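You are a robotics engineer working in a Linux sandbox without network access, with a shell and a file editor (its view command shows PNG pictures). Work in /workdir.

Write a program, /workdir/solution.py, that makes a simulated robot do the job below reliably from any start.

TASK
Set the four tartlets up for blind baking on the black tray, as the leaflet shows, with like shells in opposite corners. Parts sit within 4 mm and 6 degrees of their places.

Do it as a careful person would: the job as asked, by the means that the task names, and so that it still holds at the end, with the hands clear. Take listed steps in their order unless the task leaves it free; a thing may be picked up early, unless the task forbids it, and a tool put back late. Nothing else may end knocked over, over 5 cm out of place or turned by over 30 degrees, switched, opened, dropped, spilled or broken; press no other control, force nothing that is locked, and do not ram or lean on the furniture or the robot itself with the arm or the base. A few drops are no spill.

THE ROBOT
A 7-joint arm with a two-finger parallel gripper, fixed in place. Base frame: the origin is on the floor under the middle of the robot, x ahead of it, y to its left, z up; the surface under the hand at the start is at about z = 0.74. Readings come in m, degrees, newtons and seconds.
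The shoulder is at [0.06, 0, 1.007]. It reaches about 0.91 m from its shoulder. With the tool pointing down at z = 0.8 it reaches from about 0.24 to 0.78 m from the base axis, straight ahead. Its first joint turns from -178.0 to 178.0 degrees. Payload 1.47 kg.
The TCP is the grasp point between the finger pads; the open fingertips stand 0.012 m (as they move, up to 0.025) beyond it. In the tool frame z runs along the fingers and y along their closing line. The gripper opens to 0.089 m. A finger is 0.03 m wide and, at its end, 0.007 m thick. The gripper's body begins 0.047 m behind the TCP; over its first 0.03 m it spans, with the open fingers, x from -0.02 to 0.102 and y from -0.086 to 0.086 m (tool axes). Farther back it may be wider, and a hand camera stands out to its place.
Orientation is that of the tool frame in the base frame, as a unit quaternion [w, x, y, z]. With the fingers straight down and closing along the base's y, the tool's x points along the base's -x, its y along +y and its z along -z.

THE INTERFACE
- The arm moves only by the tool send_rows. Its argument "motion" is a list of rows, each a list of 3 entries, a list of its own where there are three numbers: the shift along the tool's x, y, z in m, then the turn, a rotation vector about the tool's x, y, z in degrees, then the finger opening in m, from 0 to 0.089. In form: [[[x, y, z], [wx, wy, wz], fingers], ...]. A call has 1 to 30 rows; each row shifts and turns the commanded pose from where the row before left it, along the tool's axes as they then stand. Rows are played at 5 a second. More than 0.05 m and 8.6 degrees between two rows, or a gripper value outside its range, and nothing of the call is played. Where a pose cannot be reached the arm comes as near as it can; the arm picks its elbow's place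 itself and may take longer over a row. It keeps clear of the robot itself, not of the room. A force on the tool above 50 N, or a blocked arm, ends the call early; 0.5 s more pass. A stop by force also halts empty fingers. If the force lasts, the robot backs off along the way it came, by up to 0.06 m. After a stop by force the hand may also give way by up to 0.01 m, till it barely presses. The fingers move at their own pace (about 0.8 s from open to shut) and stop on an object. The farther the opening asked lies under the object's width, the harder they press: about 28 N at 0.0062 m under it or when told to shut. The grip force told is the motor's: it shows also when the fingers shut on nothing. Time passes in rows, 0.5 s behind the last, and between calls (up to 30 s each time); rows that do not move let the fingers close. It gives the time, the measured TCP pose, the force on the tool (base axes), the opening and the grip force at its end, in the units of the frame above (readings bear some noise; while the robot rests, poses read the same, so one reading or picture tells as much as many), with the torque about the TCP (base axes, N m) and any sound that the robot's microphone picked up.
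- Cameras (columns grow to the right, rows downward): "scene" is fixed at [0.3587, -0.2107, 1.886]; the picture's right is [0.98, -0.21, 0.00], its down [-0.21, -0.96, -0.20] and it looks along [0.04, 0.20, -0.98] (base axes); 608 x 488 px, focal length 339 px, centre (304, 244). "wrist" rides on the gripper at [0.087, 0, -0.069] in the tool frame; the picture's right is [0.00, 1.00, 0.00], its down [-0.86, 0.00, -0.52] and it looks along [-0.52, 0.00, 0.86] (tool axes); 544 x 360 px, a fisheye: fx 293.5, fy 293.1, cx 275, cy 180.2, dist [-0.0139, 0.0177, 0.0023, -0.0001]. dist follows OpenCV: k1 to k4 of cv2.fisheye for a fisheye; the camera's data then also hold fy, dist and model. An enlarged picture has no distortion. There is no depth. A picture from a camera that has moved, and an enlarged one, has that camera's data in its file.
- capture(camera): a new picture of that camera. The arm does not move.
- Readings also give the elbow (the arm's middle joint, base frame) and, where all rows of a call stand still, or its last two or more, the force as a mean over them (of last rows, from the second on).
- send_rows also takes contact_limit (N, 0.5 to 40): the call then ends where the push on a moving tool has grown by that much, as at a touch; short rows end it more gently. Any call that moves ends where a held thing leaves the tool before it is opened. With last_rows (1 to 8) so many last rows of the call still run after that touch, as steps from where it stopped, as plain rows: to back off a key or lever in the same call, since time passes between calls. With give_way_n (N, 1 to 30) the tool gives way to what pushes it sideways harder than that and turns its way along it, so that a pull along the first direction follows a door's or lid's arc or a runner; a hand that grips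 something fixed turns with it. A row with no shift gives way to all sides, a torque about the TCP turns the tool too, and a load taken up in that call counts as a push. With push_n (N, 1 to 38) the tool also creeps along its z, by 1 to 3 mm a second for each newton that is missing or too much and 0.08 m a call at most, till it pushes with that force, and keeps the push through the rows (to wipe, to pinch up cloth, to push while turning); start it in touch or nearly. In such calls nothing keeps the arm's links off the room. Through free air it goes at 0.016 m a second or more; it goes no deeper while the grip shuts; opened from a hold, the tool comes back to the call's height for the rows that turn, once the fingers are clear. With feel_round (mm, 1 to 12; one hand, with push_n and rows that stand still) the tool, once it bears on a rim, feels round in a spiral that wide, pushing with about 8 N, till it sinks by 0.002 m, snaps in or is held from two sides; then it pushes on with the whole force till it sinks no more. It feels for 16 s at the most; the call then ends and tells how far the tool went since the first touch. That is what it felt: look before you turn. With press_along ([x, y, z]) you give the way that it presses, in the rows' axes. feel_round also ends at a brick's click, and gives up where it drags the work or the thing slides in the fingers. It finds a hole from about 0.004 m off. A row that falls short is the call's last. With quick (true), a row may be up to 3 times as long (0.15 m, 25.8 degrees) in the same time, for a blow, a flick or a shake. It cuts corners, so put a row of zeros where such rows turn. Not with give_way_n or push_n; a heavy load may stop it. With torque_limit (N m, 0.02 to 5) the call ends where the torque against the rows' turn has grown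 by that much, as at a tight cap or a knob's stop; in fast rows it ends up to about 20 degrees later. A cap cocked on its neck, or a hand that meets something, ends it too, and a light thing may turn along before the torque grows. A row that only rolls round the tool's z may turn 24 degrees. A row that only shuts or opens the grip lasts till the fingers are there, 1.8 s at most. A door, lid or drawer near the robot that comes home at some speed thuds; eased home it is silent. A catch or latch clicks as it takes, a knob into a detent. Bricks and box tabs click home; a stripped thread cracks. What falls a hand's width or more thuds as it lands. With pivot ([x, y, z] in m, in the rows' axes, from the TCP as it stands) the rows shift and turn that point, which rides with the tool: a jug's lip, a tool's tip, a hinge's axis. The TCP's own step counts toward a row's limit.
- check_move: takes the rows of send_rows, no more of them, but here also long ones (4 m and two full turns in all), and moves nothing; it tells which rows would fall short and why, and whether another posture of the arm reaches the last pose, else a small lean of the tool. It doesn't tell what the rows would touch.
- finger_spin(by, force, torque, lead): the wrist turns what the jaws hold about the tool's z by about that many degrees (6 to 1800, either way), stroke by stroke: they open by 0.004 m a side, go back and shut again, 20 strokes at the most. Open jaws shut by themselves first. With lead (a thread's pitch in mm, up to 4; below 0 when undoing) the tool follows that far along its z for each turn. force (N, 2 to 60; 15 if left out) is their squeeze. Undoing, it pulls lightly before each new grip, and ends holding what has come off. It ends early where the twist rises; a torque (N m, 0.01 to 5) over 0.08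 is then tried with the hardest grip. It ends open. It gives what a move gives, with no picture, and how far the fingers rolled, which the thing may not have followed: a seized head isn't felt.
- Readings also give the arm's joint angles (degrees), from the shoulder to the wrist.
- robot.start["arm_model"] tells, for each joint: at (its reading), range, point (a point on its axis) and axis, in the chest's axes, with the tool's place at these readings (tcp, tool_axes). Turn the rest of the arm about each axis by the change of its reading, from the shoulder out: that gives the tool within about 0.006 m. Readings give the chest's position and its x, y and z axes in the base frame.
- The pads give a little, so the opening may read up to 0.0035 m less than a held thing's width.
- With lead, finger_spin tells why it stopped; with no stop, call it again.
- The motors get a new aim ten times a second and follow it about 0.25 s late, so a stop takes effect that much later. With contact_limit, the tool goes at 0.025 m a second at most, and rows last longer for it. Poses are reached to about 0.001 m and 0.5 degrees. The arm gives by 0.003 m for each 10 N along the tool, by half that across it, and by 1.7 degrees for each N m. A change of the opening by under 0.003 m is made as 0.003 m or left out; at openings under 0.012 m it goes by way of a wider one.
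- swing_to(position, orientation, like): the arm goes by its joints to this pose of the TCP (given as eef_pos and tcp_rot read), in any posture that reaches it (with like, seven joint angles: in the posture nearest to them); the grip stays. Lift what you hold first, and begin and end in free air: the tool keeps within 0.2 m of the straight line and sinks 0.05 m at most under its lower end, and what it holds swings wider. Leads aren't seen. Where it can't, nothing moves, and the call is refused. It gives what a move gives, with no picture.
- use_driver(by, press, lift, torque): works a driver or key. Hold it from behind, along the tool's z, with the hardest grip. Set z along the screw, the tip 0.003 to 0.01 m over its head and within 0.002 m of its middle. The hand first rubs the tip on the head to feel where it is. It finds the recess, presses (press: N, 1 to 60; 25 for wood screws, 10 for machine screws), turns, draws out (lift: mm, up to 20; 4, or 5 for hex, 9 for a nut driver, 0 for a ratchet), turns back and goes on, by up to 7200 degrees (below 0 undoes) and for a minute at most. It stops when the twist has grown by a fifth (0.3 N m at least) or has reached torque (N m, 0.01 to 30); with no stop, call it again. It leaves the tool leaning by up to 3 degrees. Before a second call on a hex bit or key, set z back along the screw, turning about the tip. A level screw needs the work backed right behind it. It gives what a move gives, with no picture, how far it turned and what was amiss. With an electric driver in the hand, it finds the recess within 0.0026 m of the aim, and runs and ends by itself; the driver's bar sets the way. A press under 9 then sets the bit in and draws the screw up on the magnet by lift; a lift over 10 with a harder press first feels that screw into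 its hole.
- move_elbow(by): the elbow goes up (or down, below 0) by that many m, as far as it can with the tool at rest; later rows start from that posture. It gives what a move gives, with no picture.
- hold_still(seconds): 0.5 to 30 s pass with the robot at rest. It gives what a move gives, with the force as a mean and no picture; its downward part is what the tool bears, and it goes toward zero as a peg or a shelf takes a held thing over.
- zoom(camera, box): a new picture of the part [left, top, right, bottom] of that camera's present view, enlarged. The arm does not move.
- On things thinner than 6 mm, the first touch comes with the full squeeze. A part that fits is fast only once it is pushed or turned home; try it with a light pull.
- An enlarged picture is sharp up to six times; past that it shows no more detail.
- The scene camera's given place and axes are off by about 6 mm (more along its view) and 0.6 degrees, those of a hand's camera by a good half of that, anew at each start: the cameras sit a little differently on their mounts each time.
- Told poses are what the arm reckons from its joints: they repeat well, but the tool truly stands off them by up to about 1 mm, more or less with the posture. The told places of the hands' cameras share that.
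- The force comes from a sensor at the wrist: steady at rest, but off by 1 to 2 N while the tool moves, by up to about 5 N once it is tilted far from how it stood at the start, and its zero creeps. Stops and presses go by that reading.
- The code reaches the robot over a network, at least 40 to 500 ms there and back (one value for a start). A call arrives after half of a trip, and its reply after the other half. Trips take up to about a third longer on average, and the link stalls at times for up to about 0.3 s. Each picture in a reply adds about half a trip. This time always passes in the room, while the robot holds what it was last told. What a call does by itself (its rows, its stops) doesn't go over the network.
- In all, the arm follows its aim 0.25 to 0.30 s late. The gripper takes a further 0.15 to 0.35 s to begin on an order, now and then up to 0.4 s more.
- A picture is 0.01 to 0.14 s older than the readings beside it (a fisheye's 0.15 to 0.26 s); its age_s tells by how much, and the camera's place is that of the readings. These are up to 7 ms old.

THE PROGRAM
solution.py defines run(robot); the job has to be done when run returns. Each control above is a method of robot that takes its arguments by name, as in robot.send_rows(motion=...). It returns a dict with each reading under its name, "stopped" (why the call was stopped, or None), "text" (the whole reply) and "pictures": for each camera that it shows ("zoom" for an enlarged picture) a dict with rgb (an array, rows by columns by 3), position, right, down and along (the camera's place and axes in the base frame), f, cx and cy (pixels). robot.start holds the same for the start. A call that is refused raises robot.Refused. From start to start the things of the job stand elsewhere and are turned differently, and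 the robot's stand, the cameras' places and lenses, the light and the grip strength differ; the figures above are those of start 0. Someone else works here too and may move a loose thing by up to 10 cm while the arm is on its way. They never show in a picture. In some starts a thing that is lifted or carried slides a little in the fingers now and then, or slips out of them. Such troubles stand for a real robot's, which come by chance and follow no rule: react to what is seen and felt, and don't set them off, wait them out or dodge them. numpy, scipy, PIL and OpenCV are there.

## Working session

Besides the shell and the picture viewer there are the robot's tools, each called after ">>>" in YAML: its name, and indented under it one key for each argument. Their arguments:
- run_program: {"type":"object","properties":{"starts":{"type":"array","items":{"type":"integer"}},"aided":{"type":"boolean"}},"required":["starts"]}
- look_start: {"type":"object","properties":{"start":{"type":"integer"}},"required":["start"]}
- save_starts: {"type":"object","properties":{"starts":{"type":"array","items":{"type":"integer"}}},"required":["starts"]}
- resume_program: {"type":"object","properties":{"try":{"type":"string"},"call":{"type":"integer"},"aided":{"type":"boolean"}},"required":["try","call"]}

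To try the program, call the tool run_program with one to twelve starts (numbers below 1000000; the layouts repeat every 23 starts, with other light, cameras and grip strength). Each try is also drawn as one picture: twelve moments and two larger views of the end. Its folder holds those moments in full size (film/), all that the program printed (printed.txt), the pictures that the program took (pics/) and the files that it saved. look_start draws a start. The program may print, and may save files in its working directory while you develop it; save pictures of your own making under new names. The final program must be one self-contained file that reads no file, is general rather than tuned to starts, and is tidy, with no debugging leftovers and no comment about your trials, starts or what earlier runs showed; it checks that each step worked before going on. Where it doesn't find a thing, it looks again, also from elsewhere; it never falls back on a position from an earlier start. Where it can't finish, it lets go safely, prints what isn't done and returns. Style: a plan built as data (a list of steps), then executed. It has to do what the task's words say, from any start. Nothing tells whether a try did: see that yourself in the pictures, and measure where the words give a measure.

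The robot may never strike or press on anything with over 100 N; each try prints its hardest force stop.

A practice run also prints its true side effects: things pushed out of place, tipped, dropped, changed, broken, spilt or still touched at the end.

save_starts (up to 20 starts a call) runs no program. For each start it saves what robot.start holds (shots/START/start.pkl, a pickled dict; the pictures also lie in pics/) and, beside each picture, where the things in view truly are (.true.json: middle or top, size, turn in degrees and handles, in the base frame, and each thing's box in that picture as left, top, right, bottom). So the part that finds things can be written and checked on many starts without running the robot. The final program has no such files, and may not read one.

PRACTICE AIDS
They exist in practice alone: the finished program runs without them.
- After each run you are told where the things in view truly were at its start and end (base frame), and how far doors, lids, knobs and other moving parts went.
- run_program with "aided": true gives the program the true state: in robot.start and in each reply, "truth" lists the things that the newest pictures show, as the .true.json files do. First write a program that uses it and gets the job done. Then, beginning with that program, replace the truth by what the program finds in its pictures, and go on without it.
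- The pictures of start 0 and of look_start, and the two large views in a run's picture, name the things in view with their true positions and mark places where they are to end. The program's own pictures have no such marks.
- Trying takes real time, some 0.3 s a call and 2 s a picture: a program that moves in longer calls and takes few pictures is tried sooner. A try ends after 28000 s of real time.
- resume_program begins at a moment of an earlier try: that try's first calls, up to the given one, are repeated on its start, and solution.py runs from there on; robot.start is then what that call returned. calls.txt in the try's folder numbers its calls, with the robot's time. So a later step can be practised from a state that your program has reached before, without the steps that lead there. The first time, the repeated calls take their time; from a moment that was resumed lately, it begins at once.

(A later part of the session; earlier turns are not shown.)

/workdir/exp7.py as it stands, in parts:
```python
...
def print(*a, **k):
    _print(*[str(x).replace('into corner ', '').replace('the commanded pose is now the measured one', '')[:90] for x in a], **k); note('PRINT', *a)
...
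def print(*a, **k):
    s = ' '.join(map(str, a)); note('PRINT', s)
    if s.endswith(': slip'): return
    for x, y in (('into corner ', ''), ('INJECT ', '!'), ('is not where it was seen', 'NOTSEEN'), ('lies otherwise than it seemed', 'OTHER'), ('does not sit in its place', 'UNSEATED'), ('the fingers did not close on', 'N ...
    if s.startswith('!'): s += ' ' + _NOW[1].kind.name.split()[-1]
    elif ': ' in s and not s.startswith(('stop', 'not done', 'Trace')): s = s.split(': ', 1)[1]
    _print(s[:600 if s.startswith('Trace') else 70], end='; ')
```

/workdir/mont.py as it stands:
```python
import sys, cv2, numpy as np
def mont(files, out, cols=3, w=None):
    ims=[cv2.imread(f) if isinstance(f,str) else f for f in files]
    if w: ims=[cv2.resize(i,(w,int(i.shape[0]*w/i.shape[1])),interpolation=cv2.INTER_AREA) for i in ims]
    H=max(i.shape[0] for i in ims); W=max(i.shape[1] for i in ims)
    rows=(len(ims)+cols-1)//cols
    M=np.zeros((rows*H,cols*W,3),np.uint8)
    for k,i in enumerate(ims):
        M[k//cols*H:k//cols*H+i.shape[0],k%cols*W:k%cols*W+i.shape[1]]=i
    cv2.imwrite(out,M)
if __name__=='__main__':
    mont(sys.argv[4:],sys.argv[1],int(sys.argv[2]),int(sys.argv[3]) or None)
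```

```bash
cd /workdir && cat src/d_scene.py
```

```text
# ------------------------------------------------------------------------------------- the plan

@dataclass(frozen=True)
class Step:
    """Put one thing of a kind in its place; a corner is given along the tray's long and short side."""
    kind: Kind
    corner: tuple = None

    def __str__(self):
        return f"{self.kind.name} into " + (f"corner {self.corner}" if self.corner else "the tray")


PLAN = [Step(FRAME),
        *(Step(TIN, corner) for corner in CORNERS),
        *(Step(BOTTOM, corner) for corner in CORNERS),
        *(Step(COCOA if corner[0] == corner[1] else PLAIN, corner) for corner in CORNERS),
        *(Step(WEIGHT, corner) for corner in CORNERS)]


# ---------------------------------------------------------------------------- what lies where

FARTHEST = 0.92     # from the shoulder: nothing beyond can be taken
PROPPED = 7     # the tilt from which a round thing does not count as level
PERCHES = (TRAY_FLOOR, TRAY_FLOOR + 0.0035, TRAY_FLOOR + 0.007)     # of the frame: in the tray, on one rim, on two


def is_seated(frame):
    return frame.tilt < 1.3 and frame.at[2] < TABLE + TRAY_FLOOR + 0.0022


def obstacle_points(thing):
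    kind = thing.kind
    if kind is LEAFLET:
        rise, across = np.meshgrid(np.linspace(0, 1, 20), np.linspace(-0.5, 0.5, 28) * LEAFLET_WIDTH)
        return thing.point(np.dstack([rise * LEAFLET_DEPTH, across, rise * LEAFLET_HEIGHT]).reshape(-1, 3))
    if kind is RAIL:
        loops = [rectangle(RAIL_SIZE, RAIL_HEIGHT, 40, 0)]
    elif kind is TRAY:
        loops = [rectangle(TRAY_SIZE, TRAY_HEIGHT, 24, 0)]
    elif kind is FRAME:
        loops = [rectangle(FRAME_SIZE, FRAME_PLATE, 24, 0), ring(0.011, kind.height, count=8)]
    elif kind is WEIGHT:
        loops = [ring(kind.radius, 0.012, count=16), ring(0.009, kind.height, count=8)]
    else:
        loops = [ring(kind.radius, kind.height, count=20)]
    return thing.point(joined(loops)[0])


def grasp_pose(thing, yaw, lean, floor=0.0):
    """The hand round a thing, no deeper than leaves the fingers' corners over a floor."""
    kind = thing.kind
    room = 0.022 if kind is FRAME else min(0.015, thing.grip[2] - TABLE - floor + 0.001)
    bite = min(kind.bite, (room - 0.015 * abs(np.sin(np.radians(lean)))) / np.cos(np.radians(lean)))
    return Pose(thing.grip, yaw, lean).backed(fingertip(kind.grip_width) - bite)


def pinch_pose(thing, yaw, lean):
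    """The leaning hand with the lower corners of its pads beside a thin thing; the fingers' ends would ride over it."""
    pose = Pose(thing.grip, yaw, lean).backed(fingertip(thing.kind.grip_width))
    return pose.shifted(0.016 * pose.axes[:, 0])


def approach_opening(kind):
    return kind.grip_width + (0.02 if kind in (FRAME, WEIGHT) else 0.012)


def awkwardness(poses, points, opening):
    """A cost for the hand taking these poses among the points; infinite if it cannot."""
    if abs(poses[0].twist) > 135 or min(pose.spare_reach() for pose in poses) < 0.006:
        return np.inf
    gap = min(pose.clearance(points, opening) for pose in poses)
    return abs(poses[0].twist) / 30 + 1500 * max(0.009 - gap, 0)


class Scene:
    """What is known to lie where, and what that leaves open to the hand."""

    def __init__(self, views):
        fine, coarse = (Chart(views, (0.35, 0.15), 0.78, cell) for cell in (0.0025, 0.005))
        large = {kind: coarse.find(kind, 0.35) for kind in (TRAY, RAIL, LEAFLET)}
        for kind, found in large.items():
            if not found:
                raise Trouble(f"the {kind.name} is not to be seen")
        self.tray, self.rail, self.leaflet = (found[0] for found in large.values())
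        self.loose, self.placed = [], {}
        self.failed_grasps, self.missed = [], []    # poses of the hand; things that a close look did not confirm
        self.adopt(coarse.find(FRAME))
        for kind in ROUND_KINDS:
            self.adopt(fine.find(kind, 0.6))

    @property
    def parts(self):
        return self.loose + list(self.placed.values())

    def missing(self, kind):
        return sum(step.kind is kind for step in PLAN) - sum(thing.kind is kind for thing in self.parts)

    def adopt(self, sightings):
        """Takes sightings for missing parts, but not those of known parts or of the leaflet's pictures."""
        for thing in sightings:
            behind, aside, _ = self.leaflet.local(thing.at)
            pictured = behind > 0 and abs(aside) < (LEAFLET_WIDTH + behind) / 2
            known = any(other.kind is thing.kind and apart(other.at, thing.at) < 0.022 for other in self.parts)
            if self.missing(thing.kind) and not pictured and not known and apart(thing.at, SHOULDER) < FARTHEST:
                self.loose.append(thing.lifted_to(self.supports(thing)[0]))

    def failures_at(self, thing):
        """The yaws of the hand with which taking a thing here has failed."""
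        return [pose.yaw for pose in self.failed_grasps if apart(pose.at, thing.at) < 0.025]

    def doubt(self, thing):
        """Drops a sighting that has led nowhere, so that the thing is looked for anew."""
        self.loose = [other for other in self.loose if other is not thing]
        self.missed.append(thing)

    def misses(self, thing):
        return sum(other.kind is thing.kind and apart(other.at, thing.at) < 0.02 for other in self.missed)

    def on_tray(self, thing):
        """Whether the thing lies on the tray, or partly so."""
        reach = np.array(TRAY_SIZE) / 2 + 0.6 * thing.kind.radius
        return bool(np.all(abs(self.tray.local(thing.at)[:2]) < reach))

    def supports(self, thing):
        """The heights over the table at which the foot of a thing may lie, the likeliest first."""
        if self.on_tray(thing):
            return np.linspace(0.018 if thing.kind is FRAME else 0.024, TRAY_FLOOR, 5)
        if np.all(abs(self.rail.local(thing.at)[:2]) < np.array(RAIL_SIZE) / 2 + 0.01):
            return RAIL_HEIGHT, 0.0
        return (0.0, RAIL_HEIGHT) if thing.kind is BOTTOM else (0.0,)

    def needs_pinch(self, thing):
        """Whether the thing is a loose bottom that no longer lies on the rail."""
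        return thing.kind is BOTTOM and (self.on_tray(thing) or thing.tilt > PROPPED or thing.at[2] < TABLE + 0.008)

    def strays(self, step):
        """The loose things that lie at a step's place, and may already be in it."""
        place = self.place_of(step)
        return [thing for thing in self.loose if thing.kind is step.kind and apart(thing.at, place.at) < 0.012]

    def move_tray(self, tray):
        """The tray is now there, and what is on it has gone along."""
        self.placed = {step: tray.absolute(self.tray.relative(thing)) for step, thing in self.placed.items()}
        self.tray = tray

    def vessel(self, step):
        """What takes the step's thing: the tray, a hole in the frame, a tin or a shell."""
        if step.corner is None:
            return self.tray
        stack = [Thing(HOLE, self.placed[Step(FRAME)].point([*(HOLE_OFFSET * step.corner), FRAME_PLATE]))]
        stack += [thing for done, thing in self.placed.items() if done.corner == step.corner]
        return next(thing for thing in reversed(stack) if thing.kind is not BOTTOM)

    def correction(self, step):
        """The shift from the middle of a step's vessel towards its exact corner, as far as there is play for it."""
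        shift = (self.tray.point([*(HOLE_OFFSET * step.corner), 0]) - self.vessel(step).at) * [1, 1, 0]
        return shift * min(1.0, step.kind.play / max(np.linalg.norm(shift), 1e-9))

    def uncovered(self):
        """The done steps whose things have no shell or weight in them, and nothing astray on top."""
        def covers(step):
            later = [self.placed[done] for done in PLAN[PLAN.index(step) + 1:] if done in self.placed]
            return [thing for thing in later + self.loose if thing.kind is not BOTTOM]
        return [step for step, thing in self.placed.items()
                if all(apart(cover.at, thing.at) > 0.04 for cover in covers(step))]

    def place_of(self, step):
        return Thing(step.kind, self.vessel(step).at, self.tray.axes).lifted_to(step.kind.seat)

    def obstacles(self, near, but=None):
        things = self.parts + [self.tray, self.rail, self.leaflet]
        points = np.vstack([obstacle_points(thing) for thing in things if thing is not but])
        return points[np.linalg.norm(points - near, axis=1) < 0.4]

    def best_view(self, poses):
        """The first of the poses that the hand can take well clear of things."""
        for pose in poses:
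            if pose.spare_reach() > 0.006 and pose.clearance(self.obstacles(pose.at), WIDE) > 0.015:
                return pose
        raise Trouble("the hand has no room to look")

    def grasp(self, thing, yaw, lean):
        if self.needs_pinch(thing):
            return pinch_pose(thing, yaw, lean)
        return grasp_pose(thing, yaw, lean, thing.kind.brim + 0.0015 if self.on_tray(thing) else 0.0)

    def grasps(self, thing, lean):
        """The ways to take a thing at a lean, each with its cost. The closing line should lie in the thing's plane."""
        points, failures, options = self.obstacles(thing.at, thing), self.failures_at(thing), []
        for yaw in bearing(thing.at - SHOULDER) + np.arange(-130, 131, 10):
            pose = self.grasp(thing, yaw, lean)
            cost = awkwardness([pose, pose.backed(0.03), pose.shifted(UP * 0.06)], points, approach_opening(thing.kind))
            cost += 60 * abs(pose.axes[:, 1] @ thing.axes[:, 2])
            options.append((cost + 3 * sum(abs(wrap(yaw - failed)) < 45 for failed in failures), pose))
        return options

    def placing_costs(self, place, yaws, lean):
        points = self.obstacles(place.at)
        if self.on_tray(place):
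            points = points[points[:, 2] > TABLE + 0.03]
        poses = [grasp_pose(place, yaw, lean) for yaw in yaws]
        return [awkwardness([pose, pose.shifted(UP * 0.03), pose.shifted(UP * 0.07)], points,
                            place.kind.grip_width + 0.008) for pose in poses]

    def choose_grasp(self, thing, place):
        """The best grasp, and the yaw of the hand at the place; the lean stays the same on the way."""
        options = [(np.inf, None, None)]
        for lean in range(18 if self.needs_pinch(thing) else 0, 54, 3):
            grasps = self.grasps(thing, lean)
            if thing.kind is FRAME:
                pairs = [(cost, pose, pose.yaw + place.yaw - thing.yaw + flip)
                         for cost, pose in grasps for flip in (0, 180)]
            else:
                pairs = [(*min(grasps, key=lambda grasp: grasp[0]), bearing(place.at - SHOULDER) + twist)
                         for twist in range(-120, 121, 15)]
            costs = self.placing_costs(place, [yaw for _, _, yaw in pairs], lean)
            options += [(cost + more + lean / 2, pose, yaw) for (cost, pose, yaw), more in zip(pairs, costs)]
            cost, pose, yaw = min(options, key=lambda option: option[0])
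            if cost < (lean + 3) / 2:
                break
        if pose is None:
            self.doubt(thing)
            raise Trouble(f"the {thing.kind.name} is out of reach")
        note("grasp", thing.kind.name, pose.twist, pose.lean, wrap(yaw - bearing(place.at - SHOULDER)), cost)
        return pose, yaw

    def free_spot(self, thing):
        """A clear spot on the table, near the thing, where an upright hand can take it."""
        others = self.obstacles(thing.at, thing)
        headings = bearing(thing.at - SHOULDER) + np.arange(-24, 25, 1.5)
        spots = [Thing(thing.kind, SHOULDER + turn(heading) @ [reach, 0, 0]).lifted_to(0.0)
                 for heading in headings for reach in np.arange(0.54, 0.70, 0.015)]

        def merit(spot):
            room = np.hypot(*(others - spot.at)[:, :2].T).min(initial=0.07)
            return room - 0.04 * apart(spot.at, thing.at) - self.on_tray(spot)
        return max(spots, key=merit)
```

```bash
cd /workdir; rm -rf tmp/src_v8; cp -r src tmp/src_v8; python -m pyflakes solution.py 2>&1 | head; md5sum solution.py; cat ends.py
```

```text
python3.13: No module named pyflakes
88a88acd138d2aaec426282d8b8c626d  solution.py
"""stdin lines: start | tray x y yaw | frame x y yaw | tins (x y yaw)*4 | shells (x y yaw)*4, cocoa marked c | weights (x y)*4, in mm"""
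import sys, numpy as np
wrap=lambda a,p:(a+p/2)%p-p/2
for line in sys.stdin:
    if not line.strip(): continue
    s,tray,frame,tins,shells,weights=[p.split() for p in line.split('|')]
    tx,ty,ta=map(float,tray); c,n=np.cos(np.radians(ta)),np.sin(np.radians(ta))
    loc=lambda x,y:np.array([c*(x-tx)+n*(y-ty),-n*(x-tx)+c*(y-ty)])
    off=lambda x,y:np.hypot(*(abs(loc(x,y))-[52,41]))
    f=list(map(float,frame)); out=[f"{s[0]}: frame {np.hypot(*loc(*f[:2])):.1f}mm/{abs(wrap(f[2]-ta,180)):.0f}deg"]
    cocoa=[i//3 for i,v in enumerate(shells) if v.endswith('c')]
    for name,v in (('tins',tins),('shells',shells)):
        v=np.array([float(x.rstrip('c')) for x in v]).reshape(-1,3)
        out.append(f"{name} {max(off(*r[:2]) for r in v):.1f}mm/{max(abs(wrap(r[2]-ta,18)) for r in v):.0f}deg n={len({tuple(np.sign(loc(*r[:2]))) for r in v})}")
    out.append('cocoa '+str([int(np.prod(np.sign(loc(*v[i,:2])))) for i in cocoa]))
    w=np.array(weights,float).reshape(-1,2); out.append(f"weights {max(off(*r) for r in w):.1f}mm n={len({tuple(np.sign(loc(*r))) for r in w})}")
    print(' | '.join(out))
```

>>> run_program:
  starts: [138,141,144,149]

```text
start 138: the program ran to its end; ended at 616 s after 270 calls; force stops 0; side effects: none; picture: runs/032_start138/film.png
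truly, at the start (base frame, m): baking tray middle [0.599, 0.057, 0.749], turned -86.0 degrees; tin frame middle [0.664, 0.392, 0.76], turned -160.0 degrees; fluted tin middle [0.427, 0.19, 0.749], turned -101.0 degrees; fluted tin middle [0.452, 0.306, 0.749], turned -19.0 degrees; fluted tin middle [0.46, 0.526, 0.749], turned -111.0 degrees; fluted tin middle [0.427, 0.093, 0.749], turned -97.0 degrees; loose bottom middle [0.456, -0.043, 0.755], turned -89.0 degrees; loose bottom middle [0.457, -0.119, 0.755], turned -89.0 degrees; loose bottom middle [0.457, -0.195, 0.755], turned -89.0 degrees; loose bottom middle [0.458, -0.271, 0.755], turned -89.0 degrees; plain tartlet shell middle [0.594, -0.157, 0.749], turned -87.0 degrees; cocoa tartlet shell middle [0.559, -0.34, 0.749], turned -88.0 degrees; cocoa tartlet shell middle [0.555, -0.456, 0.749], turned -133.0 degrees; plain tartlet shell middle [0.45, -0.369, 0.749], turned 80.0 degrees; pie weight middle [0.746, -0.06, 0.757], turned -103.0 degrees; pie weight middle [0.535, -0.252, 0.757], turned -86.0 degrees
truly, at the end (base frame, m): baking tray middle [0.609, -0.009, 0.749], turned -86.0 degrees; tin frame middle [0.61, -0.009, 0.764], turned 94.0 degrees; fluted tin middle [0.572, -0.064, 0.753], turned -121.0 degrees; fluted tin middle [0.654, -0.058, 0.753], turned -67.0 degrees; fluted tin middle [0.646, 0.046, 0.753], turned -158.0 degrees; fluted tin middle [0.564, 0.04, 0.753], turned -104.0 degrees; loose bottom middle [0.654, -0.059, 0.747], turned -33.0 degrees; loose bottom middle [0.645, 0.046, 0.747], turned -10.0 degrees; plain tartlet shell middle [0.646, 0.045, 0.756], turned -32.0 degrees; cocoa tartlet shell middle [0.564, 0.039, 0.756], turned -51.0 degrees; cocoa tartlet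 shell middle [0.654, -0.06, 0.756], turned -104.0 degrees; plain tartlet shell middle [0.572, -0.065, 0.756], turned 130.0 degrees; pie weight middle [0.647, 0.045, 0.768], turned -96.0 degrees; pie weight middle [0.564, 0.039, 0.768], turned -54.0 degrees; pie weight middle [0.572, -0.065, 0.768], turned 47.0 degrees; pie weight middle [0.654, -0.058, 0.768], turned -44.0 degrees
pie weight into corner (1, -1): the pie weight lies tilted
the four tartlets are set up

start 141: the program ran to its end; ended at 572 s after 280 calls; force stops 0; side effects: none; picture: runs/032_start141/film.png
truly, at the start (base frame, m): baking tray middle [0.602, 0.243, 0.749], turned 89.0 degrees; tin frame middle [0.597, 0.492, 0.76], turned -79.0 degrees; fluted tin middle [0.426, 0.511, 0.749], turned 132.0 degrees; fluted tin middle [0.391, 0.264, 0.749], turned -111.0 degrees; fluted tin middle [0.427, 0.647, 0.749], turned -33.0 degrees; fluted tin middle [0.433, 0.398, 0.749], turned 90.0 degrees; loose bottom middle [0.398, 0.16, 0.755], turned -94.0 degrees; loose bottom middle [0.393, 0.085, 0.755], turned -94.0 degrees; loose bottom middle [0.388, 0.009, 0.755], turned -94.0 degrees; loose bottom middle [0.382, -0.067, 0.755], turned -94.0 degrees; plain tartlet shell middle [0.461, -0.016, 0.749], turned -15.0 degrees; cocoa tartlet shell middle [0.579, -0.083, 0.749], turned 96.0 degrees; cocoa tartlet shell middle [0.396, -0.209, 0.749], turned 4.0 degrees; plain tartlet shell middle [0.703, -0.09, 0.749], turned 63.0 degrees; pie weight middle [0.473, 0.146, 0.757], turned 0.0 degrees; pie weight middle [0.631, 0.022, 0.757], turned 5.0 degrees
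truly, at the end (base frame, m): baking tray middle [0.602, 0.243, 0.749], turned 89.0 degrees; tin frame middle [0.602, 0.242, 0.764], turned -91.0 degrees; fluted tin middle [0.642, 0.19, 0.753], turned 90.0 degrees; fluted tin middle [0.563, 0.296, 0.753], turned -144.0 degrees; fluted tin middle [0.644, 0.294, 0.753], turned -73.0 degrees; fluted tin middle [0.561, 0.192, 0.753], turned 70.0 degrees; loose bottom middle [0.645, 0.295, 0.747], turned -146.0 degrees; loose bottom middle [0.642, 0.189, 0.747], turned -165.0 degrees; loose bottom middle [0.563, 0.296, 0.747], turned 27.0 degrees; plain tartlet shell middle [0.562, 0.192, 0.756], turned 18.0 degrees; cocoa tartlet shell middle [0.643, 0.19, 0.756], turned 106.0 degrees; cocoa tartlet shell middle [0.562, 0.298, 0.756], turned 34.0 degrees; plain tartlet shell middle [0.645, 0.295, 0.756], turned 89.0 degrees; pie weight middle [0.563, 0.296, 0.768], turned 13.0 degrees; pie weight middle [0.643, 0.191, 0.768], turned 20.0 degrees; pie weight middle [0.646, 0.295, 0.768], turned 34.0 degrees
the four tartlets are set up

start 144: the program ran to its end; ended at 580 s after 279 calls; force stops 0; side effects: none; picture: runs/032_start144/film.png
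truly, at the start (base frame, m): baking tray middle [0.466, 0.498, 0.749], turned -34.0 degrees; tin frame middle [0.251, 0.672, 0.76], turned -47.0 degrees; fluted tin middle [-0.031, 0.732, 0.749], turned 59.0 degrees; fluted tin middle [0.176, 0.547, 0.749], turned 153.0 degrees; fluted tin middle [0.152, 0.809, 0.749], turned -46.0 degrees; fluted tin middle [0.361, 0.362, 0.749], turned -27.0 degrees; loose bottom middle [0.414, 0.261, 0.755], turned -46.0 degrees; loose bottom middle [0.467, 0.207, 0.755], turned -46.0 degrees; loose bottom middle [0.52, 0.152, 0.755], turned -46.0 degrees; loose bottom middle [0.573, 0.098, 0.755], turned -46.0 degrees; plain tartlet shell middle [0.258, 0.459, 0.749], turned 42.0 degrees; cocoa tartlet shell middle [0.842, 0.365, 0.749], turned 63.0 degrees; cocoa tartlet shell middle [0.682, 0.016, 0.749], turned 141.0 degrees; plain tartlet shell middle [0.583, 0.197, 0.749], turned 104.0 degrees; pie weight middle [0.69, 0.361, 0.757], turned 165.0 degrees; pie weight middle [0.615, 0.299, 0.757], turned 137.0 degrees
truly, at the end (base frame, m): baking tray middle [0.466, 0.498, 0.749], turned -34.0 degrees; tin frame middle [0.467, 0.498, 0.764], turned -34.0 degrees; fluted tin middle [0.532, 0.504, 0.753], turned 3.0 degrees; fluted tin middle [0.487, 0.435, 0.753], turned 129.0 degrees; fluted tin middle [0.445, 0.561, 0.753], turned -69.0 degrees; fluted tin middle [0.401, 0.492, 0.753], turned -17.0 degrees; loose bottom middle [0.401, 0.492, 0.747], turned 34.0 degrees; loose bottom middle [0.486, 0.436, 0.747], turned 36.0 degrees; loose bottom middle [0.532, 0.504, 0.747], turned 35.0 degrees; loose bottom middle [0.445, 0.562, 0.747], turned 40.0 degrees; plain tartlet shell middle [0.487, 0.435, 0.756], turned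 38.0 degrees; cocoa tartlet shell middle [0.533, 0.504, 0.756], turned 93.0 degrees; cocoa tartlet shell middle [0.4, 0.493, 0.756], turned -159.0 degrees; plain tartlet shell middle [0.445, 0.562, 0.756], turned 145.0 degrees; pie weight middle [0.445, 0.562, 0.768], turned -170.0 degrees; pie weight middle [0.399, 0.494, 0.768], turned 162.0 degrees
the four tartlets are set up

start 149: the program ran to its end; ended at 610 s after 298 calls; force stops 0; side effects: none; picture: runs/032_start149/film.png
truly, at the start (base frame, m): baking tray middle [0.388, 0.477, 0.749], turned -53.0 degrees; tin frame middle [0.218, 0.662, 0.76], turned -48.0 degrees; fluted tin middle [0.062, 0.588, 0.749], turned 98.0 degrees; fluted tin middle [0.145, 0.477, 0.749], turned -82.0 degrees; fluted tin middle [-0.007, 0.662, 0.749], turned -135.0 degrees; fluted tin middle [0.231, 0.387, 0.749], turned 168.0 degrees; loose bottom middle [0.397, 0.214, 0.755], turned -47.0 degrees; loose bottom middle [0.449, 0.158, 0.755], turned -47.0 degrees; loose bottom middle [0.501, 0.103, 0.755], turned -47.0 degrees; loose bottom middle [0.552, 0.047, 0.755], turned -47.0 degrees; plain tartlet shell middle [0.617, 0.27, 0.749], turned -127.0 degrees; cocoa tartlet shell middle [0.462, 0.282, 0.749], turned -90.0 degrees; cocoa tartlet shell middle [0.691, 0.098, 0.749], turned 16.0 degrees; plain tartlet shell middle [0.585, 0.166, 0.749], turned -9.0 degrees; pie weight middle [0.628, 0.395, 0.757], turned 68.0 degrees; pie weight middle [0.642, 0.017, 0.757], turned -133.0 degrees
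truly, at the end (base frame, m): baking tray middle [0.388, 0.478, 0.749], turned -53.0 degrees; tin frame middle [0.388, 0.477, 0.764], turned -53.0 degrees; fluted tin middle [0.452, 0.462, 0.753], turned 38.0 degrees; fluted tin middle [0.386, 0.411, 0.753], turned -107.0 degrees; fluted tin middle [0.389, 0.543, 0.753], turned -180.0 degrees; fluted tin middle [0.323, 0.495, 0.753], turned 127.0 degrees; loose bottom middle [0.452, 0.462, 0.747], turned 14.0 degrees; loose bottom middle [0.39, 0.543, 0.747], turned 35.0 degrees; plain tartlet shell middle [0.39, 0.544, 0.756], turned -88.0 degrees; cocoa tartlet shell middle [0.324, 0.494, 0.756], turned -88.0 degrees; cocoa tartlet shell middle [0.453, 0.461, 0.756], turned 38.0 degrees; plain tartlet shell middle [0.387, 0.411, 0.756], turned 19.0 degrees; pie weight middle [0.387, 0.412, 0.768], turned 85.0 degrees; pie weight middle [0.324, 0.495, 0.768], turned -73.0 degrees; pie weight middle [0.389, 0.546, 0.768], turned 102.0 degrees; pie weight middle [0.453, 0.461, 0.768], turned -50.0 degrees
the four tartlets are set up
```

```bash
cd /workdir && python ends.py <<'E'
138 | 609 -9 -86 | 610 -9 94 | 572 -64 -121 654 -58 -67 646 46 -158 564 40 -104 | 646 45 -32 564 39 -51c 654 -60 -104c 572 -65 130 | 647 45 564 39 572 -65 654 -58
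141 | 602 243 89 | 602 242 -91 | 642 190 90 563 296 -144 644 294 -73 561 192 70 | 562 192 18 643 190 106c 562 298 34c 645 295 89 | 563 296 643 191 646 295
144 | 466 498 -34 | 467 498 -34 | 532 504 3 487 435 129 445 561 -69 401 492 -17 | 487 435 38 533 504 93c 400 493 -159c 445 562 145 | 445 562 399 494
149 | 388 478 -53 | 388 477 -53 | 452 462 38 386 411 -107 389 543 -180 323 495 127 | 390 544 -88 324 494 -88c 453 461 38c 387 411 19 | 387 412 324 495 389 546 453 461
E
ls runs/032_start138; tail -25 runs/032_start138/calls.txt | cut -c1-200
```

```text
138: frame 1.0mm/0deg | tins 0.5mm/1deg n=4 | shells 2.0mm/1deg n=4 | cocoa [1, 1] | weights 1.3mm n=4
141: frame 1.0mm/0deg | tins 1.1mm/1deg n=4 | shells 2.3mm/1deg n=4 | cocoa [1, 1] | weights 2.2mm n=3
144: frame 1.0mm/0deg | tins 1.5mm/1deg n=4 | shells 1.5mm/1deg n=4 | cocoa [1, 1] | weights 1.3mm n=2
149: frame 1.0mm/0deg | tins 1.3mm/1deg n=4 | shells 1.0mm/1deg n=4 | cocoa [1, 1] | weights 1.9mm n=4
calls.txt
film
film.png
pics
printed.txt
solution.py
246 562.2 s zoom
247 564.6 s send_rows
248 569.8 s send_rows
249 571.3 s send_rows
250 573.5 s send_rows
251 573.8 s zoom
252 576.5 s send_rows
253 576.9 s zoom
254 579.2 s send_rows
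255 582.6 s send_rows
256 584.8 s send_rows
257 588.8 s send_rows
258 589.1 s zoom
259 591.5 s send_rows
260 596.7 s send_rows
261 598.2 s send_rows
262 600.4 s send_rows
263 600.8 s zoom
264 604.5 s send_rows
265 604.9 s capture
266 608.0 s send_rows
267 608.4 s zoom
268 612.1 s send_rows
269 612.4 s capture
270 615.6 s send_rows
```

View /workdir/runs/032_start138/film.png

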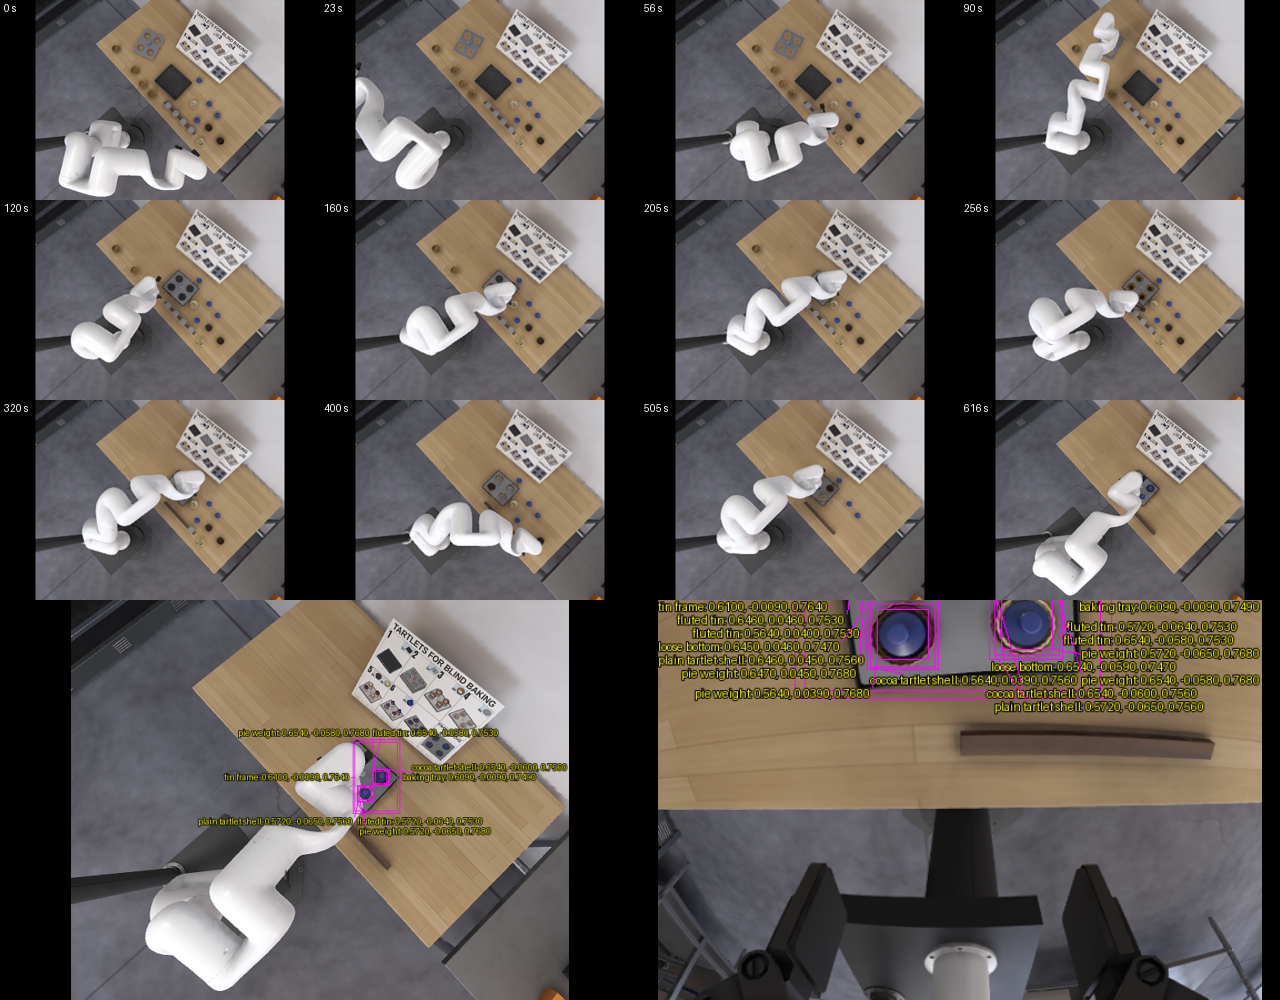

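```bash
cd /workdir && ls runs/032_start138/pics | tail -12; cat > last.py <<'E'
"""last.py RUN : montage of each start's last wrist picture"""
import sys, glob
from mont import mont
files=[sorted(glob.glob(d+'/pics/*wrist*.png')+glob.glob(d+'/pics/*wrist*.jpg'))[-1] for d in sorted(glob.glob(f'runs/{sys.argv[1]}_*'))]
print(files); mont(files+sys.argv[2:],'/tmp/m.png',3 if len(files)+len(sys.argv[2:])>4 else 2,544)
E
python last.py 032 $(ls runs/032_start138/pics/*zoom*.png | tail -2)
```

```text
295_zoom.json
295_zoom.png
300_zoom.json
300_zoom.png
306_zoom.json
306_zoom.png
308_wrist.json
308_wrist.png
310_zoom.json
310_zoom.png
312_wrist.json
312_wrist.png
['runs/032_start138/pics/312_wrist.png', 'runs/032_start141/pics/320_wrist.png', 'runs/032_start144/pics/321_wrist.png', 'runs/032_start149/pics/343_wrist.png']
```

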